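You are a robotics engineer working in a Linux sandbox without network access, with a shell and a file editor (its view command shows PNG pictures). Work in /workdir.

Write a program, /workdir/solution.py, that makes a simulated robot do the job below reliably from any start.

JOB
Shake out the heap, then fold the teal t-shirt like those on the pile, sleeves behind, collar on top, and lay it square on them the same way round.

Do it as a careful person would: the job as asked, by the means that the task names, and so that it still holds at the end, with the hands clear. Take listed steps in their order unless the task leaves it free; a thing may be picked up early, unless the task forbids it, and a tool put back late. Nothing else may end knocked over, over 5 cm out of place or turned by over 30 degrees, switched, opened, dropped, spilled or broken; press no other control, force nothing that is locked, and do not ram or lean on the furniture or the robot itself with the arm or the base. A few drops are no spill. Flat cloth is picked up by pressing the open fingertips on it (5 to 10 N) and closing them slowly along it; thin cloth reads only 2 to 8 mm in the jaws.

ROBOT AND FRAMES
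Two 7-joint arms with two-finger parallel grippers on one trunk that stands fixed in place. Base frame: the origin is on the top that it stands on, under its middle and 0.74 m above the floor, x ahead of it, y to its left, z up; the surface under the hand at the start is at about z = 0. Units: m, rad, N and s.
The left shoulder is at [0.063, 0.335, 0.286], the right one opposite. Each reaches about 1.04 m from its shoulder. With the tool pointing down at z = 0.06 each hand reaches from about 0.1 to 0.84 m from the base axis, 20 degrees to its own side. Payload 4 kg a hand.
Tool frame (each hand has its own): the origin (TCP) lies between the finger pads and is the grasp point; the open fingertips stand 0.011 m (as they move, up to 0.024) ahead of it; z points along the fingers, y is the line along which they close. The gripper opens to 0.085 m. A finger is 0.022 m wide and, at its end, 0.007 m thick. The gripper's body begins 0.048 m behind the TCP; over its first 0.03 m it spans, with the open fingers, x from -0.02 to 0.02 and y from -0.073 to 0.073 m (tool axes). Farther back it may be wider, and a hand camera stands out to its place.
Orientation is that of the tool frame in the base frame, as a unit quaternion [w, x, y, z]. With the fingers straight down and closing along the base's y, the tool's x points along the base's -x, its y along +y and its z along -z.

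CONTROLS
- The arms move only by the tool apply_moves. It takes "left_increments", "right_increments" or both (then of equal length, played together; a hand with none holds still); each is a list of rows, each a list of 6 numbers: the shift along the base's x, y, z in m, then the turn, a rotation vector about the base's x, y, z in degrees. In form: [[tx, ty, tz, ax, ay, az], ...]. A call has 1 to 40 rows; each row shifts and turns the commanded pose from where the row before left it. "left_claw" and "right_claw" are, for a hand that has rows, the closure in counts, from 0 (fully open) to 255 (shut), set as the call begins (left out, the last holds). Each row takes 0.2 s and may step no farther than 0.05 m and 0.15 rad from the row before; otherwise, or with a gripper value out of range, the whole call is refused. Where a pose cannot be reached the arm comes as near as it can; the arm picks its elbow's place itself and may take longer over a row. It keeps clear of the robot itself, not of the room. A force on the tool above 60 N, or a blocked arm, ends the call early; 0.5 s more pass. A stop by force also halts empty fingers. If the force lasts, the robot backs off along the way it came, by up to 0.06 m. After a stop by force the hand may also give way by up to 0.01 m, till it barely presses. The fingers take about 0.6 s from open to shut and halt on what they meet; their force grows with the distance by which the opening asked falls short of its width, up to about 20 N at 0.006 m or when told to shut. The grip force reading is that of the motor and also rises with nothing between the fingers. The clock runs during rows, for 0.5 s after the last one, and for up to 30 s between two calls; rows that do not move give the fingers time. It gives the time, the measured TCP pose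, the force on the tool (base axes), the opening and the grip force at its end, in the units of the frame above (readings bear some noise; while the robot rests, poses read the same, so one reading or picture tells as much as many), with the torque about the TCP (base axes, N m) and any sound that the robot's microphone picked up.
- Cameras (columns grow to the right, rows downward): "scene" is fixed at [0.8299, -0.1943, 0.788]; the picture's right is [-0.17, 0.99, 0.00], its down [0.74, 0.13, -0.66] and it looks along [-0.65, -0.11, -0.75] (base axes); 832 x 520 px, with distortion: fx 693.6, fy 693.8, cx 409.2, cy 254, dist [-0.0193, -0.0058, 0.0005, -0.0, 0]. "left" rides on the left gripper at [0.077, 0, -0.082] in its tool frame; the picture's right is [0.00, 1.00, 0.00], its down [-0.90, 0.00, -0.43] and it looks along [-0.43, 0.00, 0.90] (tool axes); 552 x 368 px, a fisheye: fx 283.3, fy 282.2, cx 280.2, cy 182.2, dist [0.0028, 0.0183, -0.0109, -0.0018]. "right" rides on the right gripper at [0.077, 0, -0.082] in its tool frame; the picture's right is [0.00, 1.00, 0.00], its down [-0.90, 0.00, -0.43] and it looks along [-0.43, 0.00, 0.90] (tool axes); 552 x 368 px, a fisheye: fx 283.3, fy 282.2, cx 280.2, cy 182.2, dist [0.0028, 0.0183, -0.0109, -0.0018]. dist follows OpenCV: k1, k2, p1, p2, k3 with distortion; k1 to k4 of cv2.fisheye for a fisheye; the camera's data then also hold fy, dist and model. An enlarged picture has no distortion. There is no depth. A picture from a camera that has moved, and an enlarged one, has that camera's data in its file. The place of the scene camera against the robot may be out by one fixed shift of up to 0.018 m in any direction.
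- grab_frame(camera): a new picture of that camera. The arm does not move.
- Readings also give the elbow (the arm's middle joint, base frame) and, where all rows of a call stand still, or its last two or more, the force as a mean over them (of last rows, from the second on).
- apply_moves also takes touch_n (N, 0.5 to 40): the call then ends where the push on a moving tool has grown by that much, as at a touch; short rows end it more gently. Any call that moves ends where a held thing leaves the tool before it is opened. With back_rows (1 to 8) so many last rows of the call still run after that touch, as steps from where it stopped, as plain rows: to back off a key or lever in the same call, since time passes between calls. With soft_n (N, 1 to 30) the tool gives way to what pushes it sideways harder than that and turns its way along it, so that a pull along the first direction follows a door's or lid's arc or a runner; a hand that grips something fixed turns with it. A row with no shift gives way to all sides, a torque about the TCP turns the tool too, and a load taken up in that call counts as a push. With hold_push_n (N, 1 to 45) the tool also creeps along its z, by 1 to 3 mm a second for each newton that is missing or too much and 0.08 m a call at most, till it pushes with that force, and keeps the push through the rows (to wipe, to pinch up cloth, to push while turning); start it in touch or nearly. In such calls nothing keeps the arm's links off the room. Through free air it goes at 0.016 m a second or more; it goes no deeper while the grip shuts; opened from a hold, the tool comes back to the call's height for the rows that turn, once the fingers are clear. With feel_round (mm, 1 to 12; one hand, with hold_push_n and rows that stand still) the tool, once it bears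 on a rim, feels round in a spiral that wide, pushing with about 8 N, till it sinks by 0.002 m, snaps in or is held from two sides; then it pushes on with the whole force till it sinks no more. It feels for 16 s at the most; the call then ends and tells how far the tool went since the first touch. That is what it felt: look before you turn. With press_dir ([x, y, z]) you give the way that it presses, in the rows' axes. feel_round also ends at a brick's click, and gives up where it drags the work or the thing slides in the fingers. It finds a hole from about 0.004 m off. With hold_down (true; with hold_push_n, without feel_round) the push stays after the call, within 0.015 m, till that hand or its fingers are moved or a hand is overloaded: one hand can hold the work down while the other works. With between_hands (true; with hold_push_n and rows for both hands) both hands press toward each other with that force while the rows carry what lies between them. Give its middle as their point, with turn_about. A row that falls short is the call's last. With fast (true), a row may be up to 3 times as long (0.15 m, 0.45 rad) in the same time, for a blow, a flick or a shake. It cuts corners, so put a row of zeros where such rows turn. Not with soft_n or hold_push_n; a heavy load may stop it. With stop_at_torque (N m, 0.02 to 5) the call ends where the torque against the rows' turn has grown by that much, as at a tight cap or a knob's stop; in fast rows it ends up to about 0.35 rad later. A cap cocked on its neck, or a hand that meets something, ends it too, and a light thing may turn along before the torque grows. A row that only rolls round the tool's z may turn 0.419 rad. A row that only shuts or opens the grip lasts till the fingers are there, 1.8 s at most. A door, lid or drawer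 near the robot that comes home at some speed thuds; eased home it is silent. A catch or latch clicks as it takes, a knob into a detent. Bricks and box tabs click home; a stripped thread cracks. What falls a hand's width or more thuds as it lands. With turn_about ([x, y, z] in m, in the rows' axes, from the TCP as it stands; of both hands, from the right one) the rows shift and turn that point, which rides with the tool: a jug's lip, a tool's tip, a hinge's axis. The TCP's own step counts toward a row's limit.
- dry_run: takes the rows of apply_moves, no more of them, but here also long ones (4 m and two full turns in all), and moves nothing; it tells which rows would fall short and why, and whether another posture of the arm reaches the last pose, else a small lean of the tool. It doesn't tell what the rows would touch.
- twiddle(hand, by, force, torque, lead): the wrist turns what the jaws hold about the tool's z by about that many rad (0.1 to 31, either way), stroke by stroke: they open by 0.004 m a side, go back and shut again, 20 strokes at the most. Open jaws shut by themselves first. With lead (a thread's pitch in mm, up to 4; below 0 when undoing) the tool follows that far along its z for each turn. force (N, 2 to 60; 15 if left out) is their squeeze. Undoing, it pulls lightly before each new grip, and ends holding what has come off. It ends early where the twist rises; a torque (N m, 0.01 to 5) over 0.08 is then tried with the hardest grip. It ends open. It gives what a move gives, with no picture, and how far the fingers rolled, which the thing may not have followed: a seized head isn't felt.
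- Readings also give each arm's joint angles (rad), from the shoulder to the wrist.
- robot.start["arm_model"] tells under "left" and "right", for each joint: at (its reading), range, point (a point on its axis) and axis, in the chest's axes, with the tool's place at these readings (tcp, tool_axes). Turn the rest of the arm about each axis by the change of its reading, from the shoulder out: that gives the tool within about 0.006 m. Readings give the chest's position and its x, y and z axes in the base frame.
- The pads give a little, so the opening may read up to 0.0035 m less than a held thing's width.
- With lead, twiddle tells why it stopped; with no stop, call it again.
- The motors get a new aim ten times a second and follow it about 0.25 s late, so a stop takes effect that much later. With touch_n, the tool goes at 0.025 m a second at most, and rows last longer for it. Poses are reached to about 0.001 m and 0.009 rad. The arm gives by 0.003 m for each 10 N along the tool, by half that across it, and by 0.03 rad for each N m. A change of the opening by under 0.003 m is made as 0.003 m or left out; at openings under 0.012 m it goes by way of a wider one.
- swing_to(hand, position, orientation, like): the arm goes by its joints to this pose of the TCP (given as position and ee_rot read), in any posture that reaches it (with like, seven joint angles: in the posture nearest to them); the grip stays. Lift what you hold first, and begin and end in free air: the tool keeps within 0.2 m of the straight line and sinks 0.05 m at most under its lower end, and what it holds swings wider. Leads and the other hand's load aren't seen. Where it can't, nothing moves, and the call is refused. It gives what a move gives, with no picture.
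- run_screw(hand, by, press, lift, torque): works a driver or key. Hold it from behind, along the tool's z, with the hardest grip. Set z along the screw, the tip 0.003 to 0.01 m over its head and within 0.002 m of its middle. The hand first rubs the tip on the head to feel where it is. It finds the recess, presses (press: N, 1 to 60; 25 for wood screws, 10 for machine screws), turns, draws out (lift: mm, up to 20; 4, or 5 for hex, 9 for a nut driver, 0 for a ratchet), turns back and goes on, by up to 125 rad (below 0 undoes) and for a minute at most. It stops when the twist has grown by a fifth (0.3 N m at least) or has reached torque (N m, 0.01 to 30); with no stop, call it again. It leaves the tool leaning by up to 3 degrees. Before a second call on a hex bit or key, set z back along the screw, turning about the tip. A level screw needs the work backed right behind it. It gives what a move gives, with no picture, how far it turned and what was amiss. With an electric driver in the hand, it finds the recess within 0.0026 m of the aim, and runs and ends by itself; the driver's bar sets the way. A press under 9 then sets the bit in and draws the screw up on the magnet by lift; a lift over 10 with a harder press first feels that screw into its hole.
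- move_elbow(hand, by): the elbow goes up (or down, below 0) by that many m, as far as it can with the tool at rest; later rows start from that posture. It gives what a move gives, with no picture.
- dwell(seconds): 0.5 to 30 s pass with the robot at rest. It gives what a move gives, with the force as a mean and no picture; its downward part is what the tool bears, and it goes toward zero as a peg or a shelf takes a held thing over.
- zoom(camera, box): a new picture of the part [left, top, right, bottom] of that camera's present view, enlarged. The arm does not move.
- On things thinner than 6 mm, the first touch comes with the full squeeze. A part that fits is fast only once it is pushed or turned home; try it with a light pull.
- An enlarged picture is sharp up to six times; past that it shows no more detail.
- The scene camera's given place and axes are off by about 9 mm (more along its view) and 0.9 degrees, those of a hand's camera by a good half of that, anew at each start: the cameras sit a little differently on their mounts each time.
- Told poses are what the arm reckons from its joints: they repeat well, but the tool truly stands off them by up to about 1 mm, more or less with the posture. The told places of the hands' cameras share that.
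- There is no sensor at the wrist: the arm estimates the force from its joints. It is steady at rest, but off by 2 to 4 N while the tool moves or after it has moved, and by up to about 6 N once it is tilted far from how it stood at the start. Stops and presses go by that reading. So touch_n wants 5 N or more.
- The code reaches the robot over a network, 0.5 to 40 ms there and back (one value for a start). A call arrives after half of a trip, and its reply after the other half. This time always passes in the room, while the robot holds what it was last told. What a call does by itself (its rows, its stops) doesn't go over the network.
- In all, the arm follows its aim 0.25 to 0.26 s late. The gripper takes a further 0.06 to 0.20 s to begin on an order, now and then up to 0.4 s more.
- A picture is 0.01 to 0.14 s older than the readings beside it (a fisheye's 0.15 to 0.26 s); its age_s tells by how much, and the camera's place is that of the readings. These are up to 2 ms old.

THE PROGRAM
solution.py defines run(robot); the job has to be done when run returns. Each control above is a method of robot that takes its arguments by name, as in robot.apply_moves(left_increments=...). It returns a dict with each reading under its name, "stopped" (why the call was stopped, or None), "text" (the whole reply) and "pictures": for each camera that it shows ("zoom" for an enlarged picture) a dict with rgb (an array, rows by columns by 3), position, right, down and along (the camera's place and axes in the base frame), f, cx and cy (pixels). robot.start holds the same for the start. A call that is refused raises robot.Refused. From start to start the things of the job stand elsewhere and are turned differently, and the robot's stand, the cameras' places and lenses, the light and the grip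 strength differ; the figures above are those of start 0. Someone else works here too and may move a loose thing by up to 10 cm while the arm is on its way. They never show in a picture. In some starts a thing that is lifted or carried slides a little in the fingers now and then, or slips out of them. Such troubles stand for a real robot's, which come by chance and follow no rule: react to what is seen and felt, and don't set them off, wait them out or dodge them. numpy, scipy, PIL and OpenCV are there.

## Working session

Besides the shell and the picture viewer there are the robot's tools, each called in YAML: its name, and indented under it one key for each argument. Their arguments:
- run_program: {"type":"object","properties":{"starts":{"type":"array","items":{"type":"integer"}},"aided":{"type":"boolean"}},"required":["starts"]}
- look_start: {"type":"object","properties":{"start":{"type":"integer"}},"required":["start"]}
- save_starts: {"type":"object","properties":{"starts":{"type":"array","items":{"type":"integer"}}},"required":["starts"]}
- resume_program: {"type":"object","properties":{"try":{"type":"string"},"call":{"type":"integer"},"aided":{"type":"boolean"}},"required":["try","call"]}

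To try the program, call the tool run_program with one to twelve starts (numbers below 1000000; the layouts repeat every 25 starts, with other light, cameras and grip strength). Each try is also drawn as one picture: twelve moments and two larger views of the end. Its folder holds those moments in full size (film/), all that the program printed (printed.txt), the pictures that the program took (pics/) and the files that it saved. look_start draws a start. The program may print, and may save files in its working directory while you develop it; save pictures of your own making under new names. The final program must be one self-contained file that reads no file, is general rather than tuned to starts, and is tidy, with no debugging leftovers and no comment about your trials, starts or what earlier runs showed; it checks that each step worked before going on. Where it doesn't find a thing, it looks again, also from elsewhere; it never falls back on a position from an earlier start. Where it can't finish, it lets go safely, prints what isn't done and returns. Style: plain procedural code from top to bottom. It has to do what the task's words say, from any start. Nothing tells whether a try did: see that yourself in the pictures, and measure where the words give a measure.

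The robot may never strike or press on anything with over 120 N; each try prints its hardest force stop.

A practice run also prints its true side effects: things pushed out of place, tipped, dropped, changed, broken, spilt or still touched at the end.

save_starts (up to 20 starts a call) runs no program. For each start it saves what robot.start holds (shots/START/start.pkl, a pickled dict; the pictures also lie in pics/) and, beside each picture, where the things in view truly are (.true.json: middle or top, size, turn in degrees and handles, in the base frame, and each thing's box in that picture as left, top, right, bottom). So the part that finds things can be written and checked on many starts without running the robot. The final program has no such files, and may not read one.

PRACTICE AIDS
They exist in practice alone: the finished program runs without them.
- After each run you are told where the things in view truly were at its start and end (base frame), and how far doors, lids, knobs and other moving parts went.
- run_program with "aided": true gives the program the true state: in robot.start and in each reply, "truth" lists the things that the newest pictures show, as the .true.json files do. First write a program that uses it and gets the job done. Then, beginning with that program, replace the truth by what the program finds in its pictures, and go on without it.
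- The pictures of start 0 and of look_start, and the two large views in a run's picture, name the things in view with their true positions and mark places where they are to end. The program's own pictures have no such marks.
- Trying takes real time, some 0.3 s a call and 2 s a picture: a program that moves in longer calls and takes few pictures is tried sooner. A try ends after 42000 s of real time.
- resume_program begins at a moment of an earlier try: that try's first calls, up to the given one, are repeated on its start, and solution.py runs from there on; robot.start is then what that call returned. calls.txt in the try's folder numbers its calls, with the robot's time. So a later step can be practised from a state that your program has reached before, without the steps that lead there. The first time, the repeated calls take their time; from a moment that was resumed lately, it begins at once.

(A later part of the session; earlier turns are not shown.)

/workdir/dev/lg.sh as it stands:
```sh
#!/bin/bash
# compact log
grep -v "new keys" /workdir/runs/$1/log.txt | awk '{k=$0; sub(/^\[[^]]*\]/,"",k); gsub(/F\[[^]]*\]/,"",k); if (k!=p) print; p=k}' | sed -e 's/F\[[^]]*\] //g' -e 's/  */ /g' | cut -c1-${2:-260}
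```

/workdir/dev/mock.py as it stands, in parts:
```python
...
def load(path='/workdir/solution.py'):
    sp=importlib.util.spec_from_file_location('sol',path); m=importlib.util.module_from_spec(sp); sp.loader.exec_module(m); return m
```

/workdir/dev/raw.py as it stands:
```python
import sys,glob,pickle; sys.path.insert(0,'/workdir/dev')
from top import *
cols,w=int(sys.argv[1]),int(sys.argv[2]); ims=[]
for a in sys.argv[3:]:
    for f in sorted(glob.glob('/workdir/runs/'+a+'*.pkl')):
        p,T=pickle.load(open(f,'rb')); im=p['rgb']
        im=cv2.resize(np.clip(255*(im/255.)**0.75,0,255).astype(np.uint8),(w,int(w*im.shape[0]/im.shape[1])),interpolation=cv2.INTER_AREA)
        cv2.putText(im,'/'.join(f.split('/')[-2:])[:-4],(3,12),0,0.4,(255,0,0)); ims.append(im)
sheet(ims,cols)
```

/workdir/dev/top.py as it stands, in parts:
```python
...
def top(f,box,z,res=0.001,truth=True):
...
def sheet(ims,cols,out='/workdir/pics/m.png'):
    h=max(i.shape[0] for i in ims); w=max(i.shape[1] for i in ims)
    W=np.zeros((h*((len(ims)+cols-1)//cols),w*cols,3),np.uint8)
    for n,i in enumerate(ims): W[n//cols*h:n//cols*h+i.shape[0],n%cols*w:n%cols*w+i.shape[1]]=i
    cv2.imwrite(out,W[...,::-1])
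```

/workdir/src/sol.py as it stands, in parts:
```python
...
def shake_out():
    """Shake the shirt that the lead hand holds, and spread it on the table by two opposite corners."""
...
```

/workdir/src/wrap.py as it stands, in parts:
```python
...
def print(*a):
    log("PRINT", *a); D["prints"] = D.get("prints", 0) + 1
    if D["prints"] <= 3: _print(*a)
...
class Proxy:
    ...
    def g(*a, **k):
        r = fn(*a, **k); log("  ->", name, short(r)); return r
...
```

```bash
cd /workdir; dev/lg.sh 022_start602 | sed -n '10,200p' | grep -v dwell | cut -c1-200; cat dev/seq.py dev/top.py; python3 dev/raw.py 4 480 "022_start602/p0[01]*scene" "022_start602/p*next_step" "022_start602/p*left" "022_start603/p*scene_shake_out" "022_start603/p*next_step" "022_start618/p0[01]*scene" "022_start618/p*left" "022_start618/p*next_step"
```

```text
[23s t=33.3 c9] swing_to swing<swing_to_joints | l [ 0.47 -0.152 0.975] g85.2/0 q[ 0.2 -0.2 -2.2 0.4 -0.2 0.9 0.1] | r [0.4 0.254 0.319] g85.2/0 q[ 0.3 -0.5 -2.3 1.3 -0.3 1.5 0.1]
[25s t=36.5 c10] swing_to swing<swing_to_joints | l [ 0.4 -0.255 0.319] g85.2/0 q[ 0.3 -0.5 -2.3 1.3 -0.3 1.5 0.1] | r [0.4 0.254 0.319] g85.2/0 q[ 0.3 -0.5 -2.3 1.3 -0.3 1.5 0.1]
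[27s t=38.2 c11] look_down<measure_pile | l [ 0.321 -0.36 0.324] g85.2/0 q[ 0.7 -0.3 -2.3 1.6 -0.2 1.4 -0.3] | r [0.351 0.25 0.444] g85.2/0 q[ 0.3 -0.2 -2.3 1.3 -0.2 1.6 0.4]
 p001_right_measure_pile call 13
 -> find_pile {'middle': [0.4828, 0.2765], 'yaw': -46.2262, 'length': 0.3077, 'width': 0.2464, 'top': 0.04, 'print': [[0.4918, 0.234], [0.5475, 0.286]], 'slant': 89.2989, 'near': 0.066}
[30s t=41.4 c14] look_down<measure_pile | l [ 0.711 -0.438 0.324] g85.2/0 q[ 0.7 -0.2 -2.3 1.6 -0.2 1.4 -0.3] | r [0.35 0.12 0.443] g85.2/0 q[ 0.4 -0.6 -1.9 0.8 -0.6 1.8 -0.4]
 p002_right_measure_pile call 16
 -> find_pile {'middle': [0.3854, 0.1355], 'yaw': 0.4584, 'length': 0.3445, 'width': 0.2669, 'top': 0.04, 'print': [[0.4018, 0.0997], [0.403, 0.1755]], 'slant': 88.6085, 'near': -0.002}
 p003_right_run call 18
[35s t=45.2 c19] survey<run | l [ 0.711 -0.438 0.324] g85.2/0 q[ 0.7 -0.2 -2.3 1.6 -0.2 1.4 -0.3] | r [0.427 0.123 0.183] g85.2/0 q[ 0.3 -1. -2. 1.1 -0.8 1.5 -0.7]
 p004_right_run call 21
[38s t=49.5 c22] survey<run | l [ 0.711 -0.438 0.324] g85.2/0 q[ 0.7 -0.2 -2.3 1.6 -0.2 1.4 -0.3] | r [ 0.315 -0.013 0.22 ] g85.2/0 q[-0. -0.2 -2.4 2.2 -1.1 0.7 1.8]
 p005_right_run call 24
[42s t=52.9 c25] survey<run | l [ 0.711 -0.438 0.324] g85.2/0 q[ 0.7 -0.2 -2.3 1.6 -0.2 1.4 -0.3] | r [0.404 0.131 0.402] g85.2/0 q[-0.2 -0.7 -2.7 0.6 -0.6 1.9 2.2]
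 p006_right_run call 27
[46s t=56.9 c28] look_down<survey | l [ 0.711 -0.438 0.324] g85.2/0 q[ 0.7 -0.2 -2.3 1.6 -0.2 1.4 -0.3] | r [ 0.333 -0.099 0.483] g85.2/0 q[ 0.6 -0.4 -1.4 1.2 -0.5 1.7 0.1]
 p007_right_survey call 30
 -> true_up_camera 0.0332
 -> find_pile {'middle': [0.3874, 0.1346], 'yaw': 1.3638, 'length': 0.3472, 'width': 0.2696, 'top': 0.0332, 'print': [[0.4041, 0.0989], [0.4045, 0.1755]], 'slant': 88.289, 'near': -0.006}
 -> find_table_edge 0.604
[49s t=59.1 c31] look_down<look_at_heap | l [ 0.711 -0.438 0.324] g85.2/0 q[ 0.7 -0.2 -2.3 1.6 -0.2 1.4 -0.3] | r [ 0.334 -0.099 0.482] g85.2/0 q[ 0.6 -0.4 -1.4 1.2 -0.5 1.7 0.1]
 p008_right_look_at_heap call 33
 -> find_pile {'middle': [0.387, 0.13], 'yaw': 0.5955, 'length': 0.3485, 'width': 0.2793, 'top': 0.0332, 'print': [[0.4041, 0.0991], [0.4043, 0.1753]], 'slant': 89.2798, 'near': -0.01}
 -> find_tip [0.26, -0.24]
 -> grip_on_tip [0.2784, -0.2523, 130]
[53s t=63.2 c34] pick_up<next_step | l [ 0.711 -0.438 0.324] g85.2/0 q[ 0.7 -0.2 -2.3 1.6 -0.2 1.4 -0.3] | r [ 0.276 -0.251 0.273] g85.2/0 q[ 0.1 -0.1 -2. 1.9 -0.1 1.1 2. ]
[54s t=64.3 c35] pinch<pick_up | l [ 0.711 -0.438 0.324] g85.2/0 q[ 0.7 -0.2 -2.3 1.6 -0.2 1.4 -0.3] | r [ 0.277 -0.251 0.155] g75.1/0 q[-0.1 -0.4 -2.2 2.1 -0.4 0.8 2.3]
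[69s t=65.6 c36] pinch<pick_up | l [ 0.711 -0.438 0.324] g85.2/0 q[ 0.7 -0.2 -2.3 1.6 -0.2 1.4 -0.3] | r [ 0.277 -0.251 0.038] g75.1/0 q[-0.4 -0.6 -2.5 2.2 -0.8 0.5 2.7]
[99s t=66.7 c37] pinch<pick_up | l [ 0.711 -0.438 0.324] g85.2/0 q[ 0.7 -0.2 -2.3 1.6 -0.2 1.4 -0.3] | r [ 0.278 -0.251 0.017] g75.7/1 q[-0.5 -0.7 -2.6 2.3 -0.9 0.4 2.7]
[133s t=68.0 c38] pinch<pick_up | l [ 0.711 -0.438 0.324] g85.2/0 q[ 0.7 -0.2 -2.3 1.6 -0.2 1.4 -0.3] | r [ 0.278 -0.251 0.021] g60.5/2 q[-0.4 -0.7 -2.5 2.3 -0.9 0.4 2.7]
[152s t=68.7 c39] pinch<pick_up | l [ 0.711 -0.438 0.324] g85.2/0 q[ 0.7 -0.2 -2.3 1.6 -0.2 1.4 -0.3] | r [ 0.279 -0.251 0.024] g45.2/1 q[-0.4 -0.7 -2.5 2.3 -0.9 0.4 2.7]
[182s t=69.9 c40] pinch<pick_up | l [ 0.711 -0.438 0.324] g85.2/0 q[ 0.7 -0.2 -2.3 1.6 -0.2 1.4 -0.3] | r [ 0.278 -0.251 0.026] g28.3/1 q[-0.4 -0.7 -2.5 2.3 -0.8 0.4 2.7]
[212s t=71.2 c41] pinch<pick_up | l [ 0.711 -0.438 0.324] g85.2/0 q[ 0.7 -0.2 -2.3 1.6 -0.2 1.4 -0.3] | r [ 0.278 -0.25 0.026] g13.7/1 q[-0.4 -0.7 -2.5 2.2 -0.8 0.4 2.7]
[366s t=76.7 c42] pinch<pick_up | l [ 0.711 -0.438 0.324] g85.2/0 q[ 0.7 -0.2 -2.3 1.6 -0.2 1.4 -0.3] | r [ 0.278 -0.251 0.026] g6.0/11 q[-0.4 -0.7 -2.5 2.3 -0.8 0.4 2.7]
[392s t=77.5 c43] set_jaws<pinch | l [ 0.711 -0.438 0.324] g85.2/0 q[ 0.7 -0.2 -2.3 1.6 -0.2 1.4 -0.3] | r [ 0.278 -0.251 0.026] g6.0/12 q[-0.4 -0.7 -2.5 2.3 -0.8 0.4 2.7]
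[562s t=82.2 c44] shake<shake_out | l [ 0.711 -0.438 0.324] g85.2/0 q[ 0.7 -0.2 -2.3 1.6 -0.2 1.4 -0.3] | r [ 0.416 -0.077 0.885] g4.4/43 q[ 0.5 -0.4 -1.2 0.4 -0.6 1.4 -0.3]
 p009_scene_shake1 call 45
[686s t=89.6 c46] shake<shake_out | l [ 0.711 -0.438 0.324] g85.2/0 q[ 0.7 -0.2 -2.3 1.6 -0.2 1.4 -0.3] | r [ 0.416 -0.078 0.885] g4.4/43 q[ 0.5 -0.4 -1.2 0.4 -0.6 1.4 -0.2]
[745s t=93.3 c47] swing_to swing<swing_to_point | l [ 0.711 -0.438 0.324] g85.2/0 q[ 0.7 -0.2 -2.3 1.6 -0.2 1.4 -0.3] | r [ 0.417 -0.078 0.886] g4.4/43 q[ 0.4 -0.2 -2.1 0.4 0.2 1.3 -0.4]
[782s t=95.6 c48] take_lowest_corner<shake_out | l [ 0.711 -0.438 0.324] g85.2/0 q[ 0.7 -0.2 -2.3 1.6 -0.2 1.4 -0.3] | r [ 0.597 -0.161 0.806] g4.4/43 q[-0.1 -0.5 -2.1 0.4 -0. 1.1 -0.5]
[864s t=100.5 c49] take_lowest_corner<shake_out | l [ 0.624 -0.303 0.303] g85.2/0 q[ 0.2 -0.4 -2.6 1.5 0. 1.3 1.7] | r [ 0.288 -0.074 0.621] g4.4/43 q[ 0.6 -0. -2.3 0.9 0.3 1.8 -0.6]
 p010_left_shake_out call 51
 -> grip_on_tip [0.4201, -0.2001, 140]
[942s t=104.9 c52] swing_to swing<swing_to_point | l [ 0.624 -0.303 0.303] g85.2/0 q[ 0.2 -0.4 -2.6 1.5 0. 1.3 1.7] | r [ 0.288 -0.074 0.62 ] g4.4/42 q[ 1.2 -0.2 -1.4 0.9 -0. 1.8 -0.4]
[974s t=106.6 c53] pinch<take_lowest_corner | l [ 0.42 -0.201 0.155] g65.3/0 q[-0.5 -0.6 -2.6 1.6 -0.3 1. 2.2] | r [ 0.288 -0.074 0.62 ] g4.4/43 q[ 1.2 -0.2 -1.4 0.9 -0. 1.8 -0.4]
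[999s t=107.8 c54] pinch<take_lowest_corner | l [ 0.419 -0.2 0.037] g65.3/0 q[-0.5 -0.8 -2.7 1.7 -0.5 0.8 2.3] | r [ 0.288 -0.074 0.62 ] g4.4/43 q[ 1.2 -0.2 -1.4 0.9 -0. 1.8 -0.4]
[1026s t=108.9 c55] pinch<take_lowest_corner | l [ 0.42 -0.2 0.019] g65.7/1 q[-0.5 -0.8 -2.7 1.7 -0.5 0.7 2.3] | r [ 0.288 -0.074 0.62 ] g4.4/43 q[ 1.2 -0.2 -1.4 0.9 -0. 1.8 -0.4]
[1056s t=110.1 c56] pinch<take_lowest_corner | l [ 0.42 -0.199 0.022] g48.8/1 q[-0.5 -0.8 -2.7 1.7 -0.5 0.7 2.3] | r [ 0.288 -0.074 0.62 ] g4.4/42 q[ 1.2 -0.2 -1.4 0.9 -0. 1.8 -0.4]
[1085s t=111.4 c57] pinch<take_lowest_corner | l [ 0.42 -0.199 0.025] g31.2/1 q[-0.5 -0.8 -2.7 1.7 -0.5 0.7 2.3] | r [ 0.288 -0.074 0.62 ] g4.4/43 q[ 1.2 -0.2 -1.4 0.9 -0. 1.8 -0.4]
[1115s t=112.6 c58] pinch<take_lowest_corner | l [ 0.419 -0.2 0.026] g14.0/0 q[-0.5 -0.8 -2.7 1.7 -0.5 0.7 2.3] | r [ 0.288 -0.074 0.62 ] g4.4/42 q[ 1.2 -0.2 -1.4 0.9 -0. 1.8 -0.4]
[1246s t=118.2 c59] pinch<take_lowest_corner | l [ 0.42 -0.199 0.025] g5.2/5 q[-0.5 -0.8 -2.7 1.7 -0.5 0.7 2.3] | r [ 0.288 -0.074 0.62 ] g4.4/43 q[ 1.2 -0.2 -1.4 0.9 -0. 1.8 -0.4]
[1264s t=118.9 c60] set_jaws<pinch | l [ 0.42 -0.199 0.025] g5.2/5 q[-0.5 -0.8 -2.7 1.7 -0.5 0.7 2.3] | r [ 0.288 -0.074 0.62 ] g4.4/43 q[ 1.2 -0.2 -1.4 0.9 -0. 1.8 -0.4]
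 -> take_lowest_corner 0.6924
[1393s t=123.5 c61] shake_out<next_step | l [ 0.905 -0.512 0.383] g3.6/43 q[ 0.9 -0.5 -2.3 1.1 -0.4 1.6 0.2] | r [0.681 0.14 0.378] g4.4/43 q[-0.2 -0.9 -2.2 0.4 -0.9 1.3 1.7]
 p011_scene_shake_out1 call 62
[1515s t=128.4 c63] shake_out<next_step | l [ 0.428 -0.488 0.043] g3.6/43 q[-0.3 -0.6 -2.4 2.4 -0.7 0.5 1.5] | r [ 0.067 -0.054 0.044] g4.4/43 q[ 0.8 -0.6 -2.3 2.4 -0.9 0.6 2. ]
 p012_scene_shake_out2 call 64
[1534s t=129.6 c65] set_jaws<let_go | l [ 0.428 -0.488 0.043] g49.7/0 q[-0.3 -0.6 -2.4 2.4 -0.7 0.5 1.6] | r [ 0.067 -0.053 0.044] g50.4/0 q[ 0.8 -0.6 -2.3 2.4 -0.9 0.6 2. ]
[1549s t=131.2 c66] let_go<shake_out | l [ 0.427 -0.49 0.173] g49.7/0 q[ 0.4 -0. -1.9 2.4 -0. 0.8 0.8] | r [ 0.072 -0.056 0.173] g50.4/0 q[ 0.8 -0.3 -2. 2.2 -0.4 1.1 1.8]
[1552s t=134.0 c67] look_down<next_step | l [ 0.712 -0.438 0.324] g85.2/0 q[ 0.7 -0.3 -2.3 1.6 -0.2 1.4 -0.2] | r [ 0.335 -0.101 0.483] g85.2/0 q[ 0.5 -0.4 -1.4 1.2 -0.5 1.8 0.2]
 p013_right_next_step call 69
 -> find_pile None
 -> find_shoulders None
PRINT dev time limit
mount [ 0. -0.003 0.001 -0.002 0.002 -0.01 ]
import sys,glob; sys.path.insert(0,'/workdir/dev')
from top import *
rows=[];N=int(sys.argv[1])
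for a in sys.argv[2:]:
    fs=sorted(glob.glob('/workdir/runs/'+a+'/p*_next_step.pkl'))[:N]
    ims=[top(f,(-0.02,0.62,-0.86,0.04),0.004,0.003) for f in fs]
    ims+=[np.zeros_like(ims[0])]*(N-len(ims))
    rows.append(np.hstack(ims))
sheet(rows,1)
import sys,pickle
sys.path.insert(0,'/workdir/dev')
from l1 import *
def top(f,box,z,res=0.001,truth=True):
    p,T=pickle.load(open(f,'rb'))
    im=ortho(p,*box,z=z,res=res)
    im=np.ascontiguousarray(np.clip(255*(im/255.)**0.75,0,255).astype(np.uint8))
    px=lambda q:(int(round((q[1]-box[2])/res)),int(round((q[0]-box[0])/res)))
    for x in np.arange(np.ceil(box[0]*10)/10,box[1],0.1):
        cv2.putText(im,'%.1f'%x,(2,px((x,0))[1]),0,0.4,(255,0,0))
        for y in np.arange(np.ceil(box[2]*10)/10,box[3],0.1):
            cv2.drawMarker(im,px((x,y)),(255,0,0),cv2.MARKER_CROSS,5); cv2.putText(im,'%.1f'%y,(px((0,y))[0],12),0,0.4,(255,0,0))
    for t in (T or []) if truth else []:
        if 'own_corners' in t:
            for i,q in enumerate(t['own_corners']+[t['neck']]): cv2.putText(im,'hhssn'[i],px(q),0,0.5,(255,255,0)); cv2.circle(im,px(q),2,(255,255,0),-1)
        elif t['centre'][2]>0.02:
            R=RZ(t['yaw'])[:2,:2]
            c=[px(V(*t['centre'][:2])+R@V(a*t['size'][0]/2,b*t['size'][1]/2)) for a,b in((1,1),(1,-1),(-1,-1),(-1,1))]
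            cv2.polylines(im,[np.array(c)],True,(255,0,255))
    cv2.putText(im,'/'.join(f.split('/')[-2:])[:-4],(30,im.shape[0]-6),0,0.45,(255,0,0))
    return im
def sheet(ims,cols,out='/workdir/pics/m.png'):
    h=max(i.shape[0] for i in ims); w=max(i.shape[1] for i in ims)
    W=np.zeros((h*((len(ims)+cols-1)//cols),w*cols,3),np.uint8)
    for n,i in enumerate(ims): W[n//cols*h:n//cols*h+i.shape[0],n%cols*w:n%cols*w+i.shape[1]]=i
    cv2.imwrite(out,W[...,::-1])
```

View /workdir/pics/m.png

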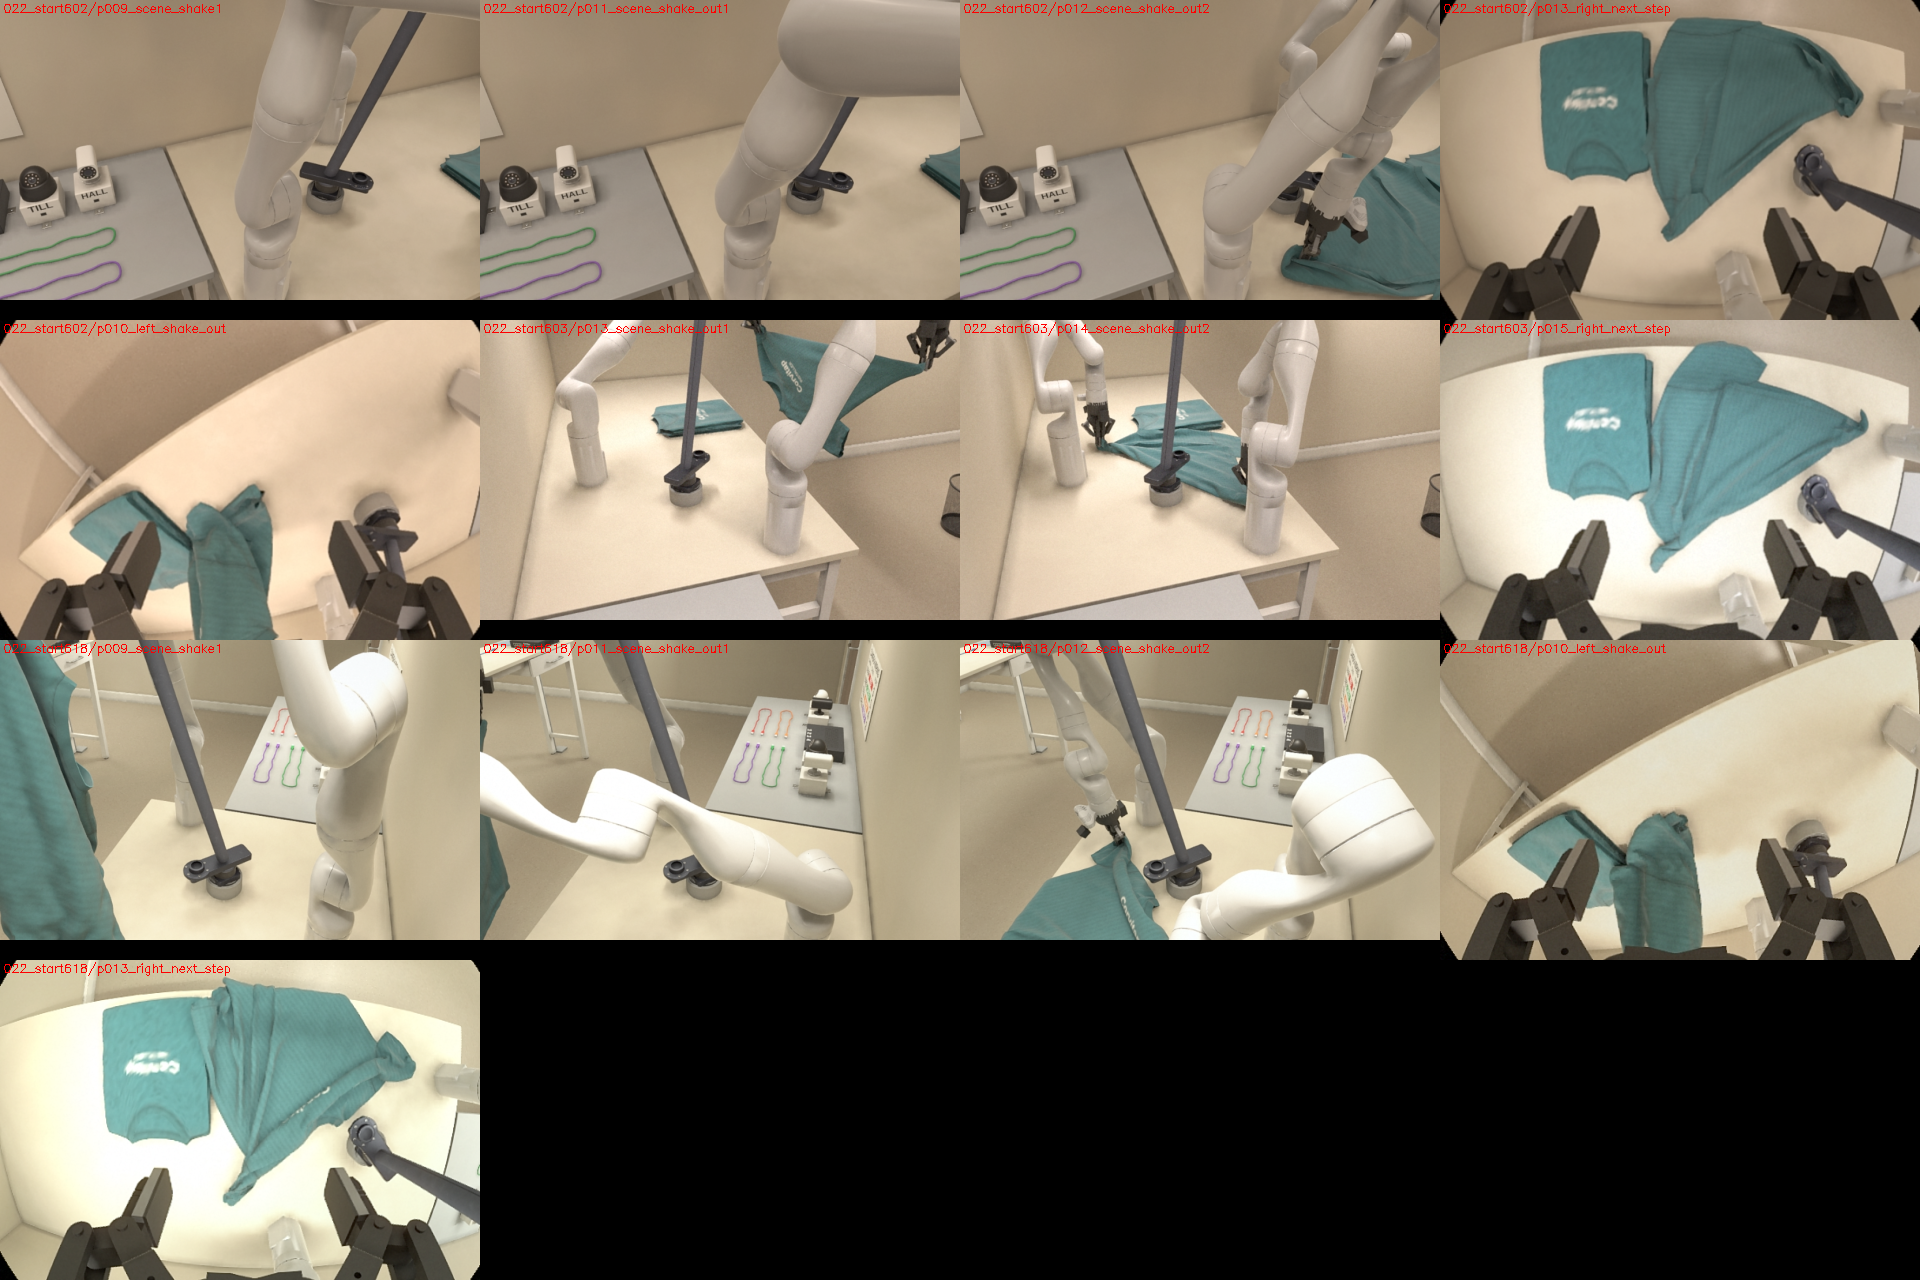

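```bash
cd /workdir; cat > dev/tv.py <<'E'
import sys,glob; sys.path.insert(0,'/workdir/dev')
from top import *
def tv(f,z=0.004,res=0.0022):
    box=(-0.08,0.68,-0.66,0.38); im=top(f,box,z,res); p,T=pickle.load(open(f,'rb')); g=p['rig']
    px=lambda q:(int(round((q[1]-box[2])/res)),int(round((q[0]-box[0])/res)))
    for q in (g['origin'],*g['shoulder'].values()): cv2.circle(im,px(q),int(0.045/res),(0,0,255))
    return im
if __name__=='__main__':
    sheet([tv(f) for a in sys.argv[2:] for f in sorted(glob.glob('/workdir/runs/'+a+'*.pkl'))],int(sys.argv[1]))
E
python3 dev/tv.py 4 "022_*/p*next_step"; for s in 602 603 606 618; do grep -E "\->|PRINT|!!" runs/022_start$s/log.txt | cut -c1-230; echo; done
```

```text
  -> find_pile {'middle': [0.4828, 0.2765], 'yaw': -46.2262, 'length': 0.3077, 'width': 0.2464, 'top': 0.04, 'print': [[0.4918, 0.234], [0.5475, 0.286]], 'slant': 89.2989, 'near': 0.066}
  -> find_pile {'middle': [0.3854, 0.1355], 'yaw': 0.4584, 'length': 0.3445, 'width': 0.2669, 'top': 0.04, 'print': [[0.4018, 0.0997], [0.403, 0.1755]], 'slant': 88.6085, 'near': -0.002}
  -> true_up_camera 0.0332
  -> find_pile {'middle': [0.3874, 0.1346], 'yaw': 1.3638, 'length': 0.3472, 'width': 0.2696, 'top': 0.0332, 'print': [[0.4041, 0.0989], [0.4045, 0.1755]], 'slant': 88.289, 'near': -0.006}
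  -> find_table_edge 0.604
  -> find_pile {'middle': [0.387, 0.13], 'yaw': 0.5955, 'length': 0.3485, 'width': 0.2793, 'top': 0.0332, 'print': [[0.4041, 0.0991], [0.4043, 0.1753]], 'slant': 89.2798, 'near': -0.01}
  -> find_pile {'middle': [0.387, 0.13], 'yaw': 0.5955, 'length': 0.3485, 'width': 0.2793, 'top': 0.0332, 'print': [[0.4041, 0.0991], [0.4043, 0.1753]], 'slant': 89.2798, 'near': -0.01}
  -> find_tip [0.26, -0.24]
  -> grip_on_tip [0.2784, -0.2523, 130]
  -> grip_on_tip [0.4201, -0.2001, 140]
  -> take_lowest_corner 0.6924
  -> find_pile None
  -> find_shoulders None
PRINT dev time limit

  -> find_pile None
  -> find_pile {'middle': [0.5105, 0.2967], 'yaw': -42.7964, 'length': 0.3289, 'width': 0.2496, 'top': 0.04, 'print': [[0.5117, 0.2537], [0.564, 0.3069]], 'slant': 88.2766, 'near': 0.0922}
  -> find_pile {'middle': [0.5047, 0.2946], 'yaw': -43.2871, 'length': 0.3058, 'width': 0.2482, 'top': 0.04, 'print': [[0.5139, 0.2526], [0.5656, 0.3055]], 'slant': 88.9543, 'near': 0.0882}
  -> find_pile {'middle': [0.3878, 0.1291], 'yaw': 0.2531, 'length': 0.3371, 'width': 0.2618, 'top': 0.04, 'print': [[0.4036, 0.0937], [0.4053, 0.1684]], 'slant': 88.4583, 'near': -0.004}
  -> true_up_camera 0.0329
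  -> find_pile {'middle': [0.3871, 0.1312], 'yaw': 0.5471, 'length': 0.3445, 'width': 0.2662, 'top': 0.0329, 'print': [[0.403, 0.0944], [0.4045, 0.1706]], 'slant': 88.3526, 'near': -0.006}
  -> find_table_edge 0.578
  -> find_pile {'middle': [0.3853, 0.1251], 'yaw': -0.0, 'length': 0.3454, 'width': 0.2742, 'top': 0.0329, 'print': [[0.4028, 0.0933], [0.4042, 0.1687]], 'slant': 88.9446, 'near': -0.014}
  -> find_pile {'middle': [0.3853, 0.1251], 'yaw': -0.0, 'length': 0.3454, 'width': 0.2742, 'top': 0.0329, 'print': [[0.4028, 0.0933], [0.4042, 0.1687]], 'slant': 88.9446, 'near': -0.014}
  -> find_tip [0.238, -0.266]
  -> grip_on_tip [0.2576, -0.277, 130]
  -> grip_on_tip [0.5229, -0.087, 0]
  -> take_lowest_corner 0.72
  -> find_pile None
  -> find_shoulders None
PRINT dev time limit

  -> find_pile {'middle': [0.4826, 0.2679], 'yaw': -44.85, 'length': 0.3166, 'width': 0.2569, 'top': 0.04, 'print': [[0.4832, 0.2255], [0.5381, 0.2786]], 'slant': 88.9353, 'near': 0.0582}
  -> find_pile {'middle': [0.3772, 0.1266], 'yaw': 0.4424, 'length': 0.3411, 'width': 0.2649, 'top': 0.04, 'print': [[0.3924, 0.0902], [0.3943, 0.1663]], 'slant': 88.1509, 'near': -0.01}
  -> true_up_camera 0.0355
  -> find_pile {'middle': [0.3795, 0.131], 'yaw': -0.0, 'length': 0.3451, 'width': 0.266, 'top': 0.0355, 'print': [[0.3955, 0.0944], [0.3976, 0.1708]], 'slant': 88.3792, 'near': -0.004}
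  -> find_table_edge 0.586
  -> find_pile {'middle': [0.378, 0.1268], 'yaw': -0.597, 'length': 0.3436, 'width': 0.2733, 'top': 0.0355, 'print': [[0.3954, 0.095], [0.3973, 0.1706]], 'slant': 89.1411, 'near': -0.0135}
  -> find_pile {'middle': [0.378, 0.1268], 'yaw': -0.597, 'length': 0.3436, 'width': 0.2733, 'top': 0.0355, 'print': [[0.3954, 0.095], [0.3973, 0.1706]], 'slant': 89.1411, 'near': -0.0135}
  -> find_tip [0.244, -0.238]
  -> grip_on_tip [0.2639, -0.2486, 130]
  -> grip_on_tip [0.4457, -0.1961, 130]
  -> take_lowest_corner 0.7159
  -> find_pile None
  -> find_shoulders None
PRINT dev time limit

  -> find_pile {'middle': [0.4813, 0.2725], 'yaw': -44.0411, 'length': 0.315, 'width': 0.258, 'top': 0.04, 'print': [[0.4816, 0.2302], [0.5345, 0.2825]], 'slant': 88.7299, 'near': 0.0662}
  -> find_pile {'middle': [0.379, 0.1327], 'yaw': 0.0231, 'length': 0.3379, 'width': 0.2615, 'top': 0.04, 'print': [[0.3953, 0.0969], [0.3974, 0.1709]], 'slant': 88.372, 'near': -0.002}
  -> true_up_camera 0.0337
  -> find_pile {'middle': [0.3867, 0.1321], 'yaw': 0.77, 'length': 0.3434, 'width': 0.2666, 'top': 0.0337, 'print': [[0.4029, 0.0968], [0.4046, 0.1721]], 'slant': 87.9661, 'near': -0.0055}
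  -> find_table_edge 0.582
  -> find_pile {'middle': [0.3857, 0.1277], 'yaw': -0.0, 'length': 0.3446, 'width': 0.2755, 'top': 0.0337, 'print': [[0.4041, 0.0955], [0.4054, 0.1704]], 'slant': 88.9625, 'near': -0.012}
  -> find_pile {'middle': [0.3857, 0.1277], 'yaw': -0.0, 'length': 0.3446, 'width': 0.2755, 'top': 0.0337, 'print': [[0.4041, 0.0955], [0.4054, 0.1704]], 'slant': 88.9625, 'near': -0.012}
  -> find_tip [0.244, -0.234]
  -> grip_on_tip [0.2635, -0.2451, 130]
  -> grip_on_tip [0.436, -0.1413, 70]
  -> take_lowest_corner 0.6893
  -> find_pile None
  -> find_shoulders None
PRINT dev time limit
```

View /workdir/pics/m.png

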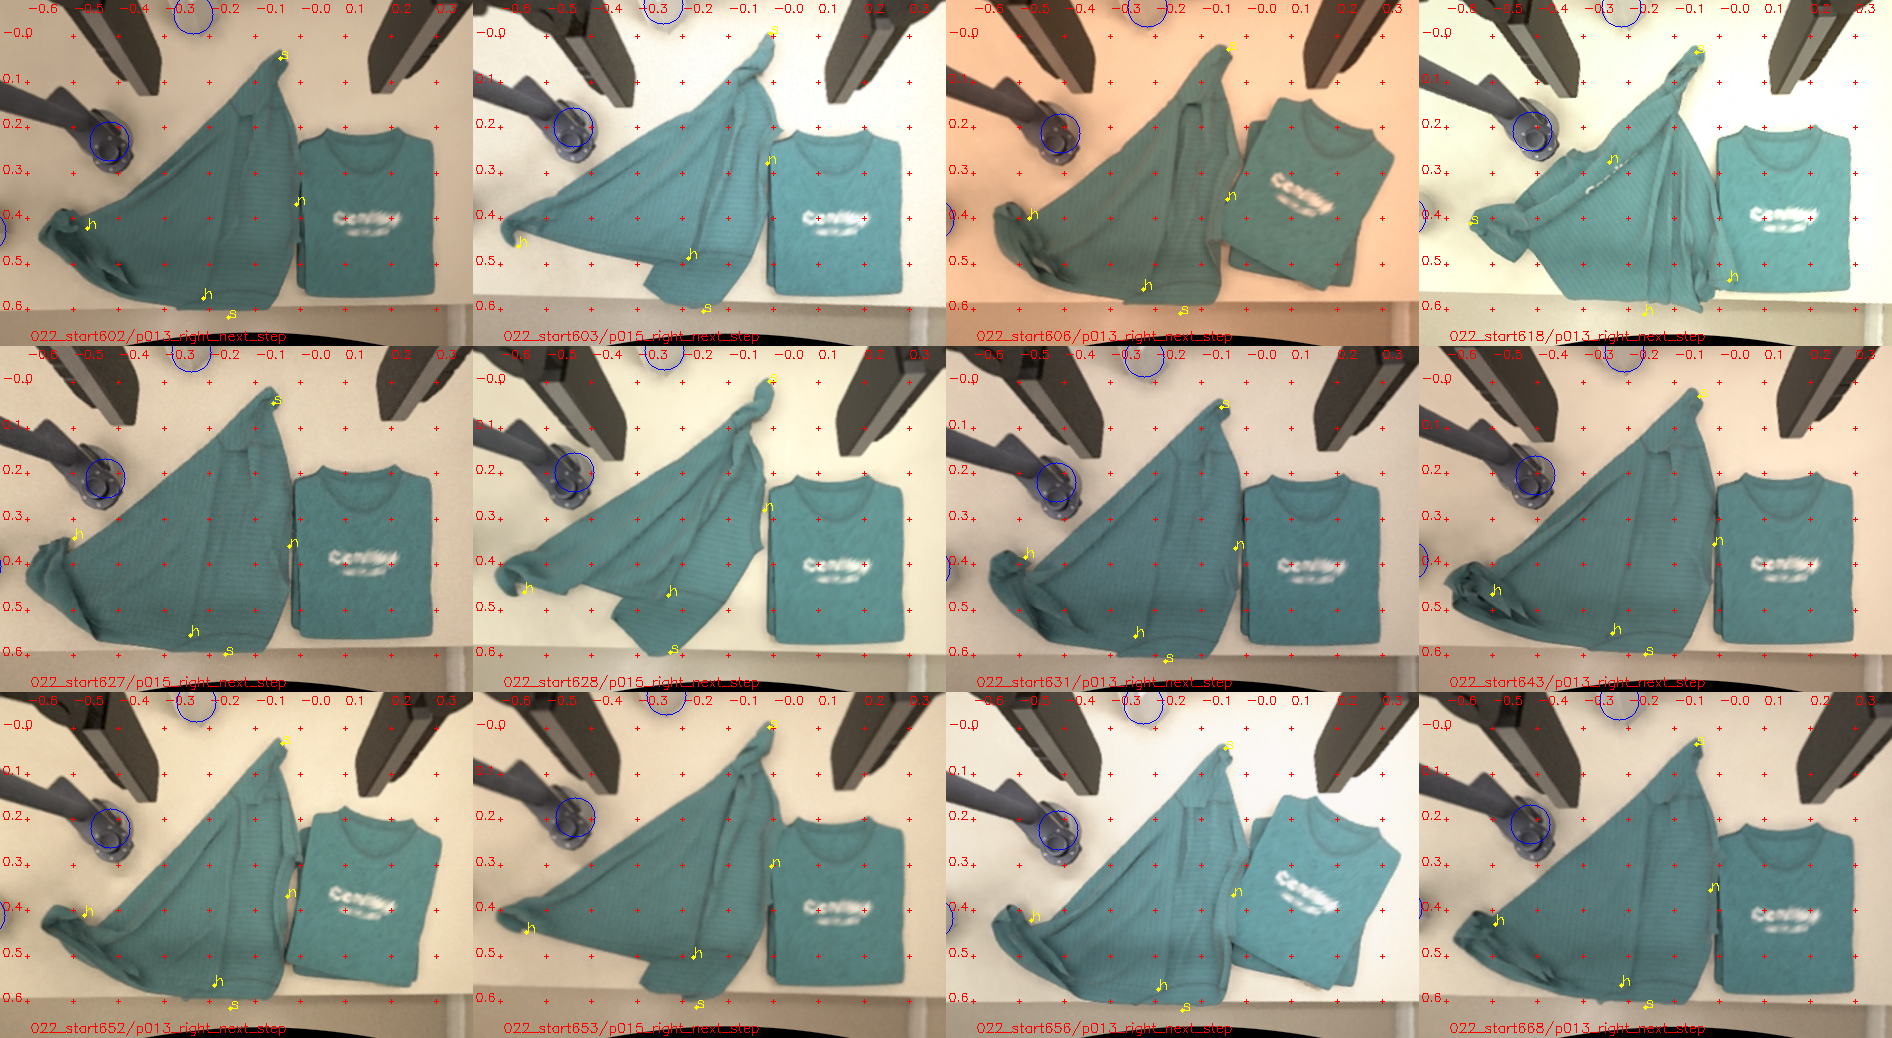

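```bash
cd /workdir; python3 - <<'E'
import sys,glob; sys.path.insert(0,'/workdir/dev')
from top import *
np.set_printoptions(precision=2,suppress=True,linewidth=200)
fs=sorted(glob.glob('runs/022_*/p*left_shake_out.pkl'))+sorted(glob.glob('runs/018_*/p008*shake_out.pkl'))
sheet([top(f,(0.2,0.68,-0.36,0.1),0.008,0.0016) for f in fs],6)
for f in sorted(glob.glob('runs/022_*/p*scene_shake_out1.pkl'))+sorted(glob.glob('runs/022_*/p*scene_shake1.pkl')):
    p,T=pickle.load(open(f,'rb')); a=p['rig']['aim']; A=a['right'][0]+0.024*a['right'][1][:,2]; H=a['left'][0]+0.024*a['left'][1][:,2]
    al=(H-A)*[1,1,0]; L=np.linalg.norm(al); al/=L; M=np.array([al,[-al[1],al[0],0],[0,0,1]])
    if 'shake1' in f: M=np.eye(3)
    for t in T:
        if 'own_corners' in t: print(f[5:17],round(L,2),*[M@(np.array(q)-A) for q in t['own_corners']+[t['neck']]])
E
dev/lg.sh 022_start603 | grep -A30 "shake<shake_out" | grep -v dwell | cut -c1-200 | sed -n '3,14p'
```

```text
022_start602 0.69 [0.69 0.03 0.02] [ 0.46  0.03 -0.28] [-0.02 -0.01  0.02] [ 0.48  0.02 -0.45] [ 0.14  0.02 -0.28]
022_start603 0.72 [0.71 0.02 0.01] [ 0.39  0.01 -0.27] [ 0.04 -0.01  0.02] [ 0.45  0.02 -0.4 ] [ 0.11  0.01 -0.24]
022_start606 0.72 [0.71 0.02 0.01] [ 0.46 -0.   -0.25] [-0.02 -0.01  0.02] [ 0.47 -0.02 -0.45] [ 0.13 -0.01 -0.28]
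022_start618 0.69 [ 0.58  0.02 -0.5 ] [ 0.12  0.01 -0.48] [-0.01 -0.01  0.02] [ 0.69 -0.01  0.01] [ 0.32 -0.04 -0.07]
022_start627 0.71 [0.7  0.02 0.  ] [ 0.47  0.03 -0.29] [-0.01 -0.01  0.01] [ 0.48  0.03 -0.46] [ 0.13  0.03 -0.29]
022_start628 0.72 [0.71 0.02 0.01] [ 0.4   0.01 -0.26] [0.03 0.   0.02] [ 0.47  0.02 -0.38] [ 0.13 -0.02 -0.24]
022_start631 0.72 [0.72 0.01 0.02] [ 0.46  0.01 -0.26] [-0.02 -0.01  0.01] [ 0.48 -0.03 -0.44] [ 0.14 -0.   -0.28]
022_start643 0.69 [0.69 0.02 0.01] [ 0.47  0.04 -0.28] [-0.02 -0.01  0.02] [ 0.47  0.04 -0.45] [ 0.14  0.04 -0.28]
022_start652 0.72 [0.72 0.02 0.01] [ 0.44  0.   -0.31] [-0.02 -0.01  0.02] [ 0.48 -0.03 -0.44] [ 0.14 -0.01 -0.28]
022_start653 0.72 [0.72 0.02 0.01] [ 0.4  -0.01 -0.27] [ 0.03 -0.01  0.02] [ 0.47 -0.01 -0.4 ] [ 0.12 -0.01 -0.25]
022_start656 0.72 [0.72 0.01 0.02] [ 0.45  0.04 -0.29] [-0.03 -0.    0.02] [ 0.47  0.03 -0.45] [ 0.13  0.02 -0.28]
022_start668 0.69 [0.69 0.02 0.03] [ 0.46  0.02 -0.3 ] [-0.02 -0.    0.02] [ 0.48 -0.03 -0.44] [ 0.14  0.   -0.29]
022_start602 0.45 [-0.06  0.04 -0.77] [ 0.04  0.01 -0.54] [-0.01 -0.    0.03] [ 0.09 -0.12 -0.64] [-0.05 -0.02 -0.31]
022_start603 0.47 [ 0.07  0.09 -0.69] [ 0.03  0.   -0.46] [-0.03  0.01 -0.03] [ 0.03 -0.01 -0.6 ] [-0.05  0.06 -0.25]
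022_start606 0.44 [-0.03  0.01 -0.77] [ 0.04 -0.02 -0.54] [-0.02 -0.01  0.03] [ 0.01 -0.1  -0.64] [-0.06  0.01 -0.3 ]
022_start618 0.44 [-0.1  -0.02 -0.76] [-0.    0.05 -0.54] [-0.01 -0.    0.02] [-0.01 -0.06 -0.65] [-0.09 -0.02 -0.3 ]
022_start627 0.45 [-0.03  0.03 -0.77] [ 0.05 -0.04 -0.54] [-0.01 -0.    0.01] [ 0.05 -0.1  -0.65] [-0.08 -0.02 -0.31]
022_start628 0.46 [ 0.1   0.02 -0.7 ] [ 0.03  0.03 -0.46] [-0.02  0.   -0.03] [ 0.03  0.03 -0.59] [-0.04  0.08 -0.24]
022_start631 0.45 [-0.06  0.03 -0.77] [ 0.05  0.01 -0.54] [-0.01 -0.    0.02] [ 0.07 -0.1  -0.64] [-0.06 -0.01 -0.31]
022_start643 0.44 [-0.03  0.03 -0.77] [ 0.04 -0.02 -0.54] [-0.01 -0.01  0.03] [ 0.   -0.09 -0.65] [-0.07  0.01 -0.31]
022_start652 0.45 [-0.08 -0.01 -0.76] [ 0.02  0.02 -0.53] [-0.01 -0.01  0.03] [-0.   -0.03 -0.65] [-0.09 -0.03 -0.3 ]
022_start653 0.46 [ 0.1   0.04 -0.69] [ 0.01 -0.   -0.47] [-0.04  0.01 -0.02] [-0.02  0.02 -0.6 ] [ 0.03  0.11 -0.24]
022_start656 0.45 [-0.05  0.02 -0.76] [ 0.05  0.01 -0.53] [-0.01 -0.01  0.03] [ 0.03 -0.1  -0.65] [-0.08 -0.01 -0.3 ]
022_start668 0.45 [-0.04  0.02 -0.76] [ 0.06  0.01 -0.53] [-0.01 -0.01  0.03] [ 0.03 -0.08 -0.65] [-0.09 -0.04 -0.3 ]
[1071s t=122.8 c66] shake<shake_out | l [ 0.68 -0.483 0.324] g40.5/0 q[ 0.7 -0.3 -2.3 1.6 -0.2 1.4 -0.2] | r [ 0.416 -0.078 0.886] g4.9/21 q[ 0.3 -0.2 -2.3 0.4 0.3 1.3 -0.5]
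[1133s t=125.1 c67] take_lowest_corner<shake_out | l [ 0.68 -0.483 0.324] g40.5/0 q[ 0.7 -0.3 -2.3 1.6 -0.2 1.4 -0.2] | r [ 0.597 -0.162 0.805] g4.9/22 q[-0.1 -0.5 -2.3 0.5 0.2 1. -0.5]
[1256s t=129.9 c68] take_lowest_corner<shake_out | l [ 0.626 -0.303 0.303] g85.3/0 q[ 0.1 -0.5 -2.6 1.3 -0. 1.4 1.7] | r [ 0.288 -0.074 0.621] g4.9/21 q[ 0.4 -0.1 -2.5 0.9 0.3 1.8 -0.6]
 p012_left_shake_out call 70
 -> grip_on_tip [0.5229, -0.087, 0]
[1373s t=134.5 c71] swing_to swing<swing_to_point | l [ 0.626 -0.303 0.303] g85.3/0 q[ 0.1 -0.5 -2.6 1.3 -0. 1.4 1.7] | r [ 0.288 -0.075 0.621] g4.9/22 q[ 1. -0.2 -1.5 0.9 -0.1 1.7 -0.3]
[1417s t=136.2 c72] pinch<take_lowest_corner | l [ 0.524 -0.088 0.155] g65.1/0 q[-0.4 -1. -2.6 0.8 -0.4 1.4 1.6] | r [ 0.288 -0.075 0.62 ] g4.9/21 q[ 1. -0.2 -1.5 0.9 -0.1 1.7 -0.3]
[1445s t=137.3 c73] pinch<take_lowest_corner | l [ 0.524 -0.087 0.038] g65.1/0 q[-0.4 -1.1 -2.6 0.9 -0.5 1.2 1.6] | r [ 0.288 -0.075 0.62 ] g4.9/21 q[ 1. -0.2 -1.5 0.9 -0.1 1.7 -0.3]
[1473s t=138.4 c74] pinch<take_lowest_corner | l [ 0.524 -0.088 0.018] g65.6/0 q[-0.4 -1.1 -2.6 1. -0.5 1.1 1.6] | r [ 0.288 -0.075 0.62 ] g4.9/21 q[ 1. -0.2 -1.5 0.9 -0.1 1.7 -0.3]
[1503s t=139.7 c75] pinch<take_lowest_corner | l [ 0.524 -0.087 0.021] g48.3/1 q[-0.4 -1.1 -2.6 1. -0.5 1.2 1.6] | r [ 0.288 -0.075 0.62 ] g4.9/21 q[ 1. -0.2 -1.5 0.9 -0.1 1.7 -0.3]
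[1530s t=140.9 c76] pinch<take_lowest_corner | l [ 0.524 -0.087 0.024] g31.3/0 q[-0.4 -1.1 -2.6 1. -0.5 1.2 1.6] | r [ 0.288 -0.075 0.62 ] g4.9/21 q[ 1. -0.2 -1.5 0.9 -0.1 1.7 -0.3]
[1552s t=142.2 c77] pinch<take_lowest_corner | l [ 0.524 -0.087 0.024] g14.0/0 q[-0.4 -1.1 -2.6 1. -0.5 1.2 1.6] | r [ 0.288 -0.075 0.62 ] g4.9/21 q[ 1. -0.2 -1.5 0.9 -0.1 1.7 -0.3]
```

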